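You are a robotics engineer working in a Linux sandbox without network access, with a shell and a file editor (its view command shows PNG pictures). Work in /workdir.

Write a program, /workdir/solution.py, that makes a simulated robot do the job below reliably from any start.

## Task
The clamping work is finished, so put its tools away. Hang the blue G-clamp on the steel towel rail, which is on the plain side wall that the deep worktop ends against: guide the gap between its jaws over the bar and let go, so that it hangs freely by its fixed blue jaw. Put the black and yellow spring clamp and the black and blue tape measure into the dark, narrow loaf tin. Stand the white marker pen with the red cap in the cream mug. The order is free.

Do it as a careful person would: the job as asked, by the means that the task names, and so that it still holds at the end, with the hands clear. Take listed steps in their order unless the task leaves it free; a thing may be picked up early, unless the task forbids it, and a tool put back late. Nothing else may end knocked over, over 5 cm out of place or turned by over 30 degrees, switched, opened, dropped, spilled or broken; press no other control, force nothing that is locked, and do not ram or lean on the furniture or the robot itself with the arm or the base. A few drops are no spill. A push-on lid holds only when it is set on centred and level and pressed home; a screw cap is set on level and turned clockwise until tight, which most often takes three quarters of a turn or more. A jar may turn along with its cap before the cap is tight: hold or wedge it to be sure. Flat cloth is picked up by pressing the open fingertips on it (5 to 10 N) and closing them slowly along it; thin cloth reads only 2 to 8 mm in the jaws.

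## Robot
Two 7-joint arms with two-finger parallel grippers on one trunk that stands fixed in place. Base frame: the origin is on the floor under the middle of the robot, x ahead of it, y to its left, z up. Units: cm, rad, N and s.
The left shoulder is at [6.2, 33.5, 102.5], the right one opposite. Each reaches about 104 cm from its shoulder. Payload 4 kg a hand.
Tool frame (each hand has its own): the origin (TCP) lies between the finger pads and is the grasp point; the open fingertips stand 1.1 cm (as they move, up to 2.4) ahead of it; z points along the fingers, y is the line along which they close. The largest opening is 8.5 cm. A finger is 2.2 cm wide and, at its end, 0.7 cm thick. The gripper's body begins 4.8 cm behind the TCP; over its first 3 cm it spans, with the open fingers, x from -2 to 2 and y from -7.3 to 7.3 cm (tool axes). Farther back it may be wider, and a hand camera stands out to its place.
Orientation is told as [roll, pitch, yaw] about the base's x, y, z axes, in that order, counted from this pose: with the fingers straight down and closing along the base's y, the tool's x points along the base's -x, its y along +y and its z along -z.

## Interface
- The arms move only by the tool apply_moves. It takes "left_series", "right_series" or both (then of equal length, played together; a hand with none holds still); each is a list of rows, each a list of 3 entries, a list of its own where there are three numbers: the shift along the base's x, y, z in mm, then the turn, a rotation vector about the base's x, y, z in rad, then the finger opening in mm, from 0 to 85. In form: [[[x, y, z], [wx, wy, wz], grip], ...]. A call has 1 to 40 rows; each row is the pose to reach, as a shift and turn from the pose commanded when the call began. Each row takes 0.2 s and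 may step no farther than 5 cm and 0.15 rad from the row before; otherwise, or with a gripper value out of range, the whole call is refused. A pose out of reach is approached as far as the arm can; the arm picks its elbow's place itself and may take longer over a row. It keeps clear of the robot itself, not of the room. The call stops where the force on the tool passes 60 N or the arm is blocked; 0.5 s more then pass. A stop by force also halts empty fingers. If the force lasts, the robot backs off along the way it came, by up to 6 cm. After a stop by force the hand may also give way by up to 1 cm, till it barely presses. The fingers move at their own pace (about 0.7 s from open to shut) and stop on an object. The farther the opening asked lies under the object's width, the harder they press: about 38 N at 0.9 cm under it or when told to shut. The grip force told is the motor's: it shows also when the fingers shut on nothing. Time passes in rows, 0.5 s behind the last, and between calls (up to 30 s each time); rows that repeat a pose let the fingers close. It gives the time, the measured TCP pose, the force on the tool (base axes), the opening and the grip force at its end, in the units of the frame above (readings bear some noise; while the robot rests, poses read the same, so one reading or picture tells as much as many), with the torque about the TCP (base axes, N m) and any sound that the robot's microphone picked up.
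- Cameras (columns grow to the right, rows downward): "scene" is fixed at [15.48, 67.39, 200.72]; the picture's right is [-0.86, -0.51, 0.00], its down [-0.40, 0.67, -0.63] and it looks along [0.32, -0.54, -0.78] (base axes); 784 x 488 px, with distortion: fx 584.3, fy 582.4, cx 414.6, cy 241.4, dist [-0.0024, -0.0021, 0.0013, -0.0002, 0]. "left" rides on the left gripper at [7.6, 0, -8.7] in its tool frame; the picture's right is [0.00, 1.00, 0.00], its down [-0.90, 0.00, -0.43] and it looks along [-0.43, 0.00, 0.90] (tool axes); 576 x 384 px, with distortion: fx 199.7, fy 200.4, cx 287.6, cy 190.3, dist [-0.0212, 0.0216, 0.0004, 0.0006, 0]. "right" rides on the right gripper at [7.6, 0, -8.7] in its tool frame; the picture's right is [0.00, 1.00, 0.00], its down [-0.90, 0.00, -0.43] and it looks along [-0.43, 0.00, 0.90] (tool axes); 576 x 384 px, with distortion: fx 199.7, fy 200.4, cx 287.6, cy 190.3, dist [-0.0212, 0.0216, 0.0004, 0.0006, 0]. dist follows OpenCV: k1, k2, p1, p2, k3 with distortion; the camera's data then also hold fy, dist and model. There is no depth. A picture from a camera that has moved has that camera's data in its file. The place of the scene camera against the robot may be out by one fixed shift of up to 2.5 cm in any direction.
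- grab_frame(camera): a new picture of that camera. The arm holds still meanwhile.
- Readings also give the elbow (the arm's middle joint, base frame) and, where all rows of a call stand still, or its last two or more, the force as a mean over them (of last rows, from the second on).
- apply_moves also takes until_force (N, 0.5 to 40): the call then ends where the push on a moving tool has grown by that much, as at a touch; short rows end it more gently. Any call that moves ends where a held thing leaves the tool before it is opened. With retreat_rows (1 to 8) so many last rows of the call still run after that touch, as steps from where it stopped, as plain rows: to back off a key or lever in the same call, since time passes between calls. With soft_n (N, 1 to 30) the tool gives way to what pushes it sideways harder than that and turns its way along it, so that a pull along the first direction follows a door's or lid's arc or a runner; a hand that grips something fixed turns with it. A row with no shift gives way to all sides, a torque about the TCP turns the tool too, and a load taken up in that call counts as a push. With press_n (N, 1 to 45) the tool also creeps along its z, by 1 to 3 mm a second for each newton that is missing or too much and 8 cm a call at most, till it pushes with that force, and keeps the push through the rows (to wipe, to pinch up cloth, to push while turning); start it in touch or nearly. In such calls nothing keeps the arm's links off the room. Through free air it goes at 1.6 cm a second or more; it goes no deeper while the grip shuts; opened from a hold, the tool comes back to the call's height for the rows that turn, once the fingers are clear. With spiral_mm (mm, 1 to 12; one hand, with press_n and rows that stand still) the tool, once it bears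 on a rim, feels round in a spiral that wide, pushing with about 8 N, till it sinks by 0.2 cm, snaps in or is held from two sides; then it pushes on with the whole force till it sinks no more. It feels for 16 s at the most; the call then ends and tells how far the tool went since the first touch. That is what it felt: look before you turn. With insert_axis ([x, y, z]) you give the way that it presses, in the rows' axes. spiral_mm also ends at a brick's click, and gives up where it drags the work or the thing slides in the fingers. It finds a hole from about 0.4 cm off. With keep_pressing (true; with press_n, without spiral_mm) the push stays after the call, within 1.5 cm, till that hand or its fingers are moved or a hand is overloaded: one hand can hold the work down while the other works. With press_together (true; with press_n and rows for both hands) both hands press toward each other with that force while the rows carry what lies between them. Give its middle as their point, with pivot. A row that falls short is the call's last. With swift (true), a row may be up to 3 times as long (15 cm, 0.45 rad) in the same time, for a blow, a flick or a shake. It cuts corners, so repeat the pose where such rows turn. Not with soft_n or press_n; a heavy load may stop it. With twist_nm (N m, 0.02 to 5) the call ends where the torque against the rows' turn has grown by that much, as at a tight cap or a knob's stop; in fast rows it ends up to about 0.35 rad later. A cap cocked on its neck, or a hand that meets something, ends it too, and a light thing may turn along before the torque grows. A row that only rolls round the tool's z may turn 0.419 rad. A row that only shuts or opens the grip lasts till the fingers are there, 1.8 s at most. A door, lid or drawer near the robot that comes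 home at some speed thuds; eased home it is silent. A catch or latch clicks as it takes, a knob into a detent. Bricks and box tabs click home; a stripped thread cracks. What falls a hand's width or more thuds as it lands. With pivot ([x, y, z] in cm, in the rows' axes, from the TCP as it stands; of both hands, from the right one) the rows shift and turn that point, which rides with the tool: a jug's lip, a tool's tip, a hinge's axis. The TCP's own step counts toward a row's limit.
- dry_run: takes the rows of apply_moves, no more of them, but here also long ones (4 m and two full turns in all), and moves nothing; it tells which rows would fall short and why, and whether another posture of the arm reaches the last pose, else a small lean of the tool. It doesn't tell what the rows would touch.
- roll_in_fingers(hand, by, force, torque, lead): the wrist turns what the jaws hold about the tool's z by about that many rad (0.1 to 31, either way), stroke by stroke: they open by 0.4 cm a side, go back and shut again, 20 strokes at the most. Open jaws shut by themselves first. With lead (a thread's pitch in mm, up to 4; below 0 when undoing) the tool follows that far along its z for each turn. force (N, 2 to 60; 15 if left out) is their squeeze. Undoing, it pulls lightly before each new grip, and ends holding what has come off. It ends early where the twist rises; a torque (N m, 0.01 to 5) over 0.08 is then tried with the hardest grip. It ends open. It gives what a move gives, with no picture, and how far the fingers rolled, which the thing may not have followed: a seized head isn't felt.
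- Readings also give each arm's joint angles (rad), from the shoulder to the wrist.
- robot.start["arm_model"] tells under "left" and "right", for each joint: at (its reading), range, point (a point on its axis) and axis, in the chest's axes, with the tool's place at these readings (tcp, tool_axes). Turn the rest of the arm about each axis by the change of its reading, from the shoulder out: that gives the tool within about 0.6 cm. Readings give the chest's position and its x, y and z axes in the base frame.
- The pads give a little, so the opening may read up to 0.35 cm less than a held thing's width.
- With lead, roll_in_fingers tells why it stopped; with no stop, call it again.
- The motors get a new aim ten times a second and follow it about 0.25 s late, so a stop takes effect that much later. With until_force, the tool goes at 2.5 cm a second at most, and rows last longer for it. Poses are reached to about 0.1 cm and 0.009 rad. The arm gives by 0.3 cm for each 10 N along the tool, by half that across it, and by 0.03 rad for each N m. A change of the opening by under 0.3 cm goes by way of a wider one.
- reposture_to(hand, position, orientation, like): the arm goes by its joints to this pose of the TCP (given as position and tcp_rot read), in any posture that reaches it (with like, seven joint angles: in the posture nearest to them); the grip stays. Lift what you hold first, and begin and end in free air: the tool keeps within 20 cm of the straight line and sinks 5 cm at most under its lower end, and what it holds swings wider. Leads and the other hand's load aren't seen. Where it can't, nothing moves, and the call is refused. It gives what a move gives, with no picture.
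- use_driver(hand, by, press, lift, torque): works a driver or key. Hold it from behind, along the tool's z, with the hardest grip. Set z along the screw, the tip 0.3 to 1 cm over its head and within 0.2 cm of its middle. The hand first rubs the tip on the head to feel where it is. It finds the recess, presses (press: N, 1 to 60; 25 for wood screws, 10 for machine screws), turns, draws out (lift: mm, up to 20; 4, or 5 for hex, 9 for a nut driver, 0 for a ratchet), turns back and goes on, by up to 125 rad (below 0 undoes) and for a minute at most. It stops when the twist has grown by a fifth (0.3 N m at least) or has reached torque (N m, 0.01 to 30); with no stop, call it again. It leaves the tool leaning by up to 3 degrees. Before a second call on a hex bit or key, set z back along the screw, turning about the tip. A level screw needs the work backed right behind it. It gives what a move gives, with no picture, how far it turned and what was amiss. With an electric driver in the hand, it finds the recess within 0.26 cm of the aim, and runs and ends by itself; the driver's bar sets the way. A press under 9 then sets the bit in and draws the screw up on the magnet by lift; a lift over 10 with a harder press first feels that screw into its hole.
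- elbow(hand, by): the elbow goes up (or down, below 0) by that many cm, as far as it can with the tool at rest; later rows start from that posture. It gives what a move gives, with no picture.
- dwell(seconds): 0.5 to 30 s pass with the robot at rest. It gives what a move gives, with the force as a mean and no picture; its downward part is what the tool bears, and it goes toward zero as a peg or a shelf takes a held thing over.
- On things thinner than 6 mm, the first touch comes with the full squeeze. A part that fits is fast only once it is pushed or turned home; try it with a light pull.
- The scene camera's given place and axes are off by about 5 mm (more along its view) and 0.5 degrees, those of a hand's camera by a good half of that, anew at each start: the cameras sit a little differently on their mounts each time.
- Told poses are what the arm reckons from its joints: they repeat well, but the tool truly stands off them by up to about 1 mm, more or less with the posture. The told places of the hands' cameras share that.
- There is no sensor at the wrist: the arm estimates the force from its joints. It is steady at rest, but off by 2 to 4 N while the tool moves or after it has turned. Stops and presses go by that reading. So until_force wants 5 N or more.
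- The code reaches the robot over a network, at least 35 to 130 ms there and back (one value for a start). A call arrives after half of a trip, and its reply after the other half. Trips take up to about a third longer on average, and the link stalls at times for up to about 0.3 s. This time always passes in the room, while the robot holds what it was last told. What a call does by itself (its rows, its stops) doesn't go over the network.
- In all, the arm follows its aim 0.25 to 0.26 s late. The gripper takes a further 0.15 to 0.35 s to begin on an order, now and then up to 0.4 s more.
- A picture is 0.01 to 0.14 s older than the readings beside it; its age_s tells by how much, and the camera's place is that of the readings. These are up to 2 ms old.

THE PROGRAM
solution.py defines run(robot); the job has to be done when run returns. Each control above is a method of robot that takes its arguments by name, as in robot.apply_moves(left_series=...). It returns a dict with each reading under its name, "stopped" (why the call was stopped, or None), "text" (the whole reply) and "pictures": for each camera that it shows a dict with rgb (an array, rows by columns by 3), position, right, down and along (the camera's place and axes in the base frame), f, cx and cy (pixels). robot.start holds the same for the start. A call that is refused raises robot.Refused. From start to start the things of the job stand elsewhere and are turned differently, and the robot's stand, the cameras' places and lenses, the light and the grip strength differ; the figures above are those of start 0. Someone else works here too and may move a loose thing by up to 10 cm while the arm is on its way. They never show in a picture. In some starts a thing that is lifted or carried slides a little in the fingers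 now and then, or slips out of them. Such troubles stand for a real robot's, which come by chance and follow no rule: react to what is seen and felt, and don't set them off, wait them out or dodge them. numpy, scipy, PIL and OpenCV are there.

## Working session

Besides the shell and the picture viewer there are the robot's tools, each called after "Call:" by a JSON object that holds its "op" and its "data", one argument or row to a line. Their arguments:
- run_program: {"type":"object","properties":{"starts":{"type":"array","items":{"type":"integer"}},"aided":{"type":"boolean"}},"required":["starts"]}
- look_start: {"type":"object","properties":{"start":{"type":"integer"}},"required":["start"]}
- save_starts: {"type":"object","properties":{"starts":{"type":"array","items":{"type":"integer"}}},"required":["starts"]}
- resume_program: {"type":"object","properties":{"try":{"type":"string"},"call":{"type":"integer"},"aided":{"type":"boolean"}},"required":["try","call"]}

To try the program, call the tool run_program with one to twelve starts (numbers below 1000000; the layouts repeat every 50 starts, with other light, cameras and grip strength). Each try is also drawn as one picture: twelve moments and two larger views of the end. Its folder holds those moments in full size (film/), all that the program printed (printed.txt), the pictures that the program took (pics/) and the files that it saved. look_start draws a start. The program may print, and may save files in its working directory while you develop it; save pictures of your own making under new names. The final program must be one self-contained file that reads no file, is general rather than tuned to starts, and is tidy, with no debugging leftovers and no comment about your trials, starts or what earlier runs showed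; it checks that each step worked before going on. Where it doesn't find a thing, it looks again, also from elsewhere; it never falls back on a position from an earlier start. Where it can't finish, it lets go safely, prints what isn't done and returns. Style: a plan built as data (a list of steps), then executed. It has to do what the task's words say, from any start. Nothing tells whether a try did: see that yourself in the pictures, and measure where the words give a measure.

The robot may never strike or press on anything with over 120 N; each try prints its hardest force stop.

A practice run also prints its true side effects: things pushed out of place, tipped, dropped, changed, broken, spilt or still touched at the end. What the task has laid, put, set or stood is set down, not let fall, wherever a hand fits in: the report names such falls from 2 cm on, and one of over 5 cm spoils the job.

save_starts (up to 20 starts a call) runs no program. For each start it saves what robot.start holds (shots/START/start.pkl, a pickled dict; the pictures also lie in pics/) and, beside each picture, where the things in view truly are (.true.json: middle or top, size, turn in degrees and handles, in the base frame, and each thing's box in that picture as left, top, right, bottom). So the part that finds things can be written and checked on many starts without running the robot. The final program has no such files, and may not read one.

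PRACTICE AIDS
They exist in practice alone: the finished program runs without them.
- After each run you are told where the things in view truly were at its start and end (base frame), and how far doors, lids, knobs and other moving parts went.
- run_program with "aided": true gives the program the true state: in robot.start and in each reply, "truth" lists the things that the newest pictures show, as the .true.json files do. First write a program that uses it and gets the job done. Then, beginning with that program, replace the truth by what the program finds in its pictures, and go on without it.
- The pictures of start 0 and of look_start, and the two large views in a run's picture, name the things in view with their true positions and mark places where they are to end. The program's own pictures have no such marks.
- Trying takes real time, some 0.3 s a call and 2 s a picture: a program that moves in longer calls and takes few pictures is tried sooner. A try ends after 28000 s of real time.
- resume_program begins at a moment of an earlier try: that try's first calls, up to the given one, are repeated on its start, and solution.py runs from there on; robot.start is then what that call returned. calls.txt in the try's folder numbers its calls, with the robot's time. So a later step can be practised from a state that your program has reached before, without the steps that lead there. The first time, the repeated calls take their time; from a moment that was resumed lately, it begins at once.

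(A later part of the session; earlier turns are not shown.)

View /workdir/view/end0.png

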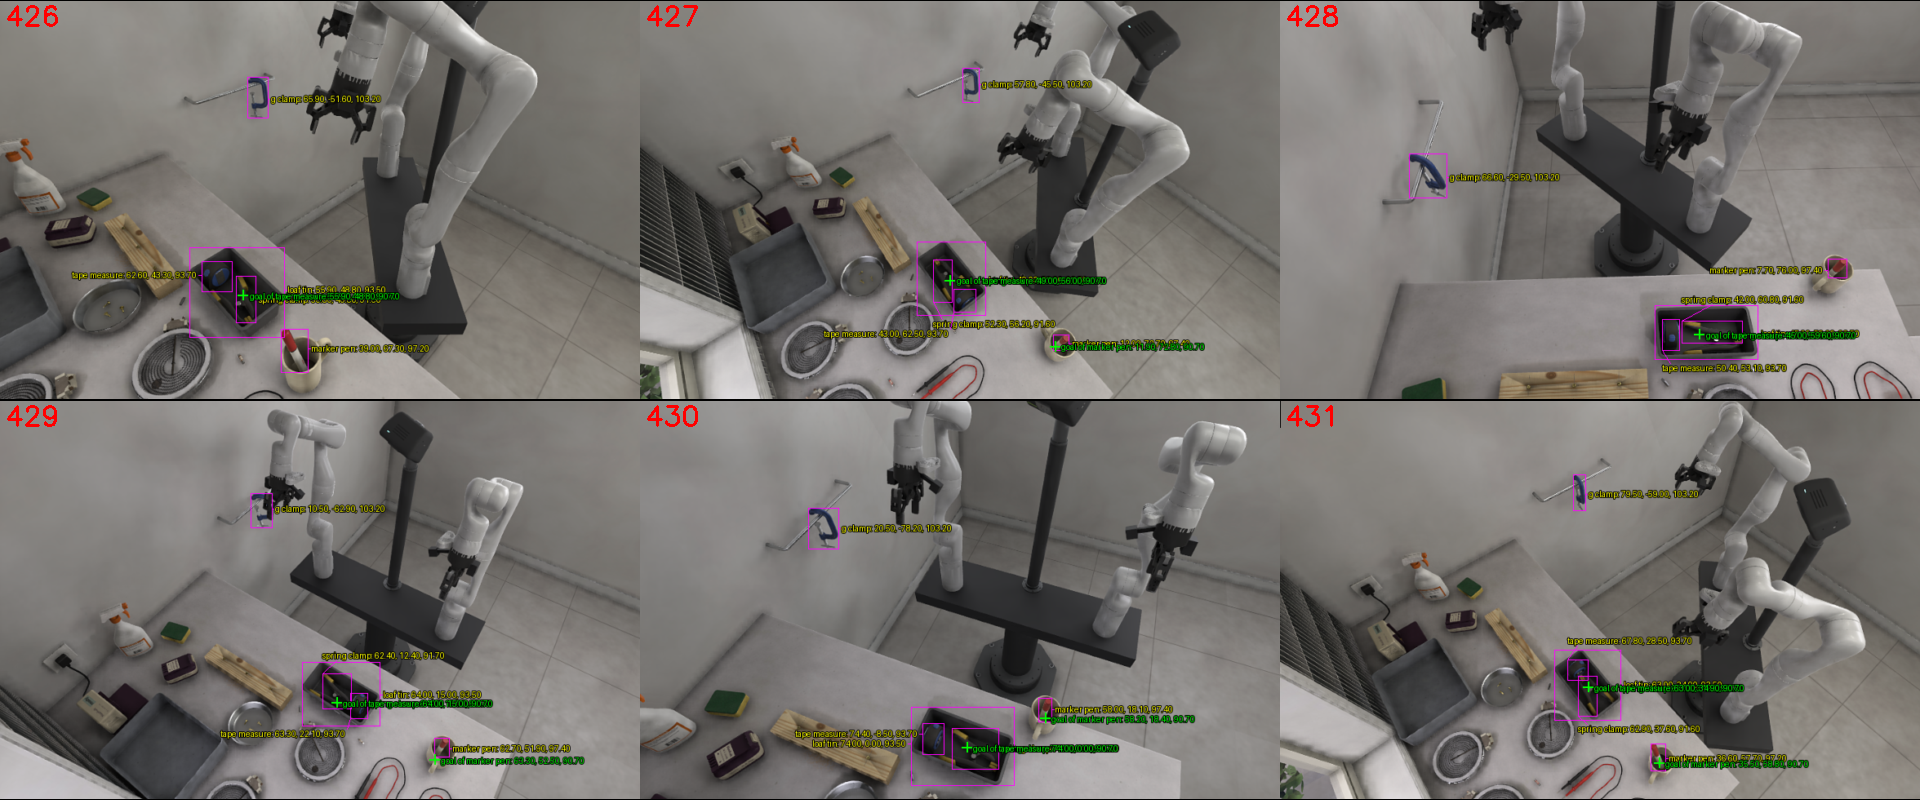

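View /workdir/view/end1.png

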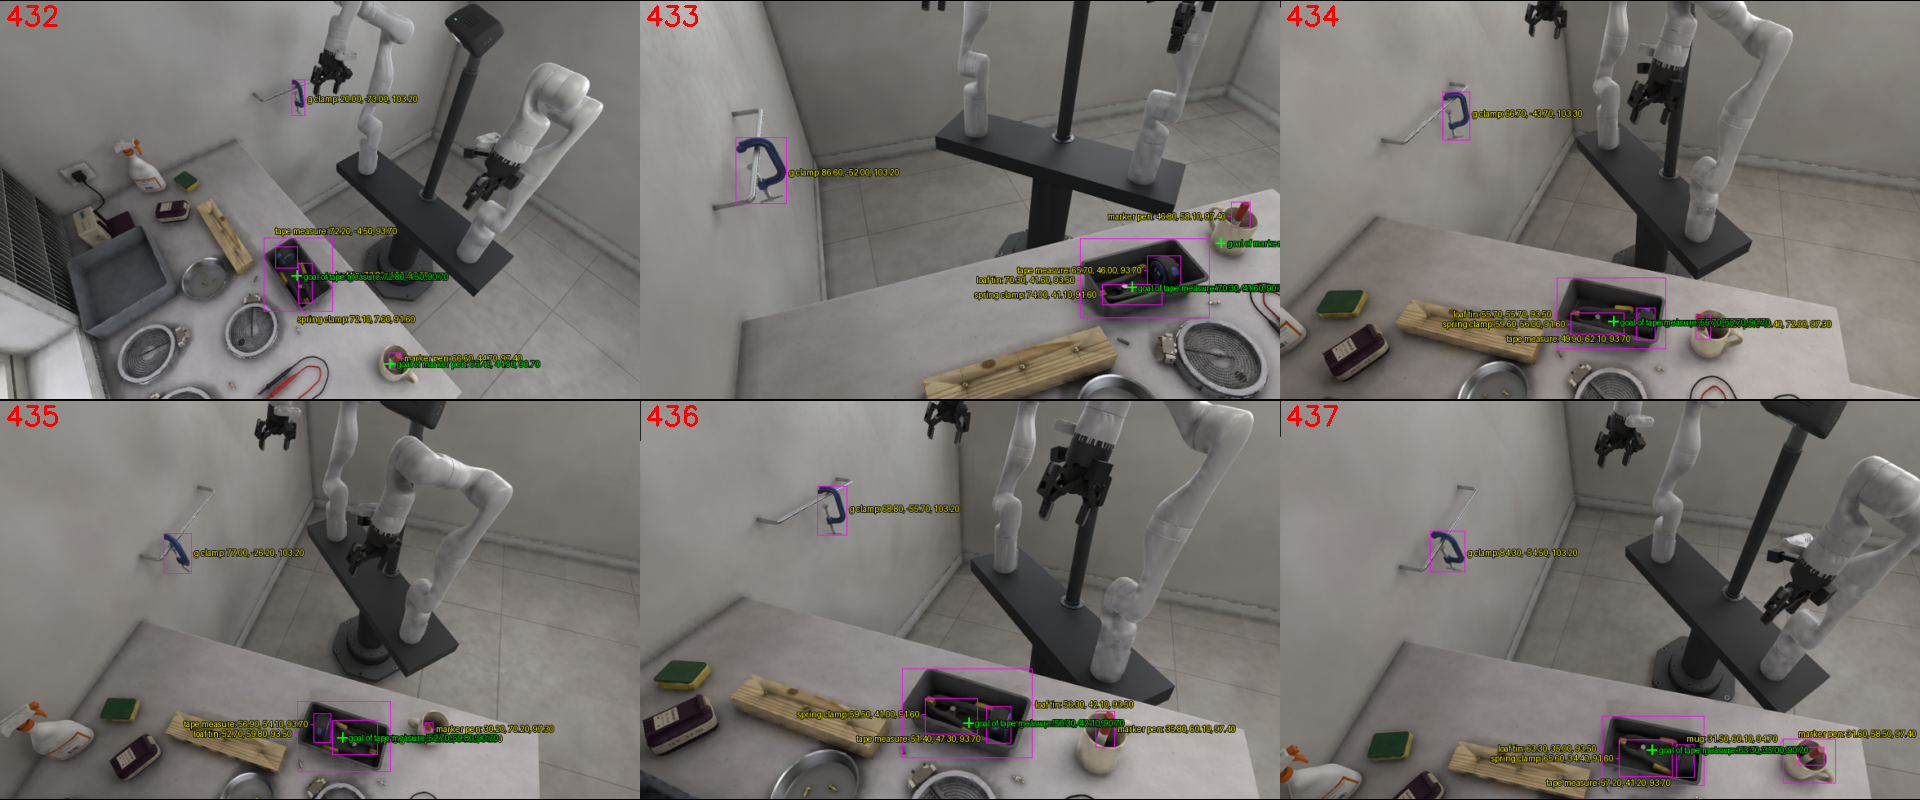

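```bash
cd /workdir && cmp solution.py runs/046_start437/solution.py && echo "same as tested"; grep -nE "\bopen\(|pickle|import os|truth|np\.(load|save)|imwrite|TODO" solution.py; python lint.py | grep -v "unused local"; sed -n 1,20p solution.py; tail -38 solution.py
```

```text
same as tested
[]
"""Puts the clamping tools away: G-clamp on the towel rail, spring clamp and tape measure in the loaf tin, marker
pen in the mug.

The things are found by fitting their shapes to the cameras' pictures, first roughly with the scene camera and then
from near by with the hands' cameras. Grasps, places and ways are chosen from a model of the arms and the room. PLAN,
at the end, lists the steps; each one is checked by sight and touch, and is tried again if it did not work.

Lengths are in cm, angles in rad. A pose is a 4 x 4 matrix in the base frame.
"""
from dataclasses import dataclass, field, replace
from itertools import islice

import cv2
import numpy as np
from scipy.optimize import minimize
from scipy.sparse.csgraph import dijkstra
from scipy.spatial.distance import cdist
from scipy.spatial.transform import Rotation

HANDS = ("left", "right")


@dataclass
class Step:
    title: str
    action: callable
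    subjects: tuple = ()


PLAN = [
    Step("survey the room", Job.survey),
    Step("locate the towel rail", Job.locate_rail),
    Step("locate the things on the worktop", Job.locate_things),
    Step("put the spring clamp into the loaf tin", Job.put_away, (SPRING_CLAMP, TIN)),
    Step("put the tape measure into the loaf tin", Job.put_away, (TAPE, TIN)),
    Step("stand the marker pen in the mug", Job.put_away, (MARKER, MUG)),
    Step("hang the G-clamp on the towel rail", Job.put_away, (G_CLAMP, RAIL)),
    Step("take the hands clear", Job.stand_clear),
]
LET_GO_SAFELY = Step("set down what is held", Job.empty_hands)


def run(robot):
    job, waiting = Job(robot), PLAN
    for _ in range(3):
        failed = []
        for step in waiting:
            if not job.carry_out(step):
                failed.append(step)
                if not job.carry_out(LET_GO_SAFELY):
                    undone = [LET_GO_SAFELY] + waiting[waiting.index(step):]
                    print("Not done:", "; ".join(each.title for each in undone))
                    return
        if not failed:
            print("All the tools are put away.")
            return
        waiting = [step for step in PLAN if step in failed or step is PLAN[-1]]
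    print("Not done:", "; ".join(step.title for step in failed))
```

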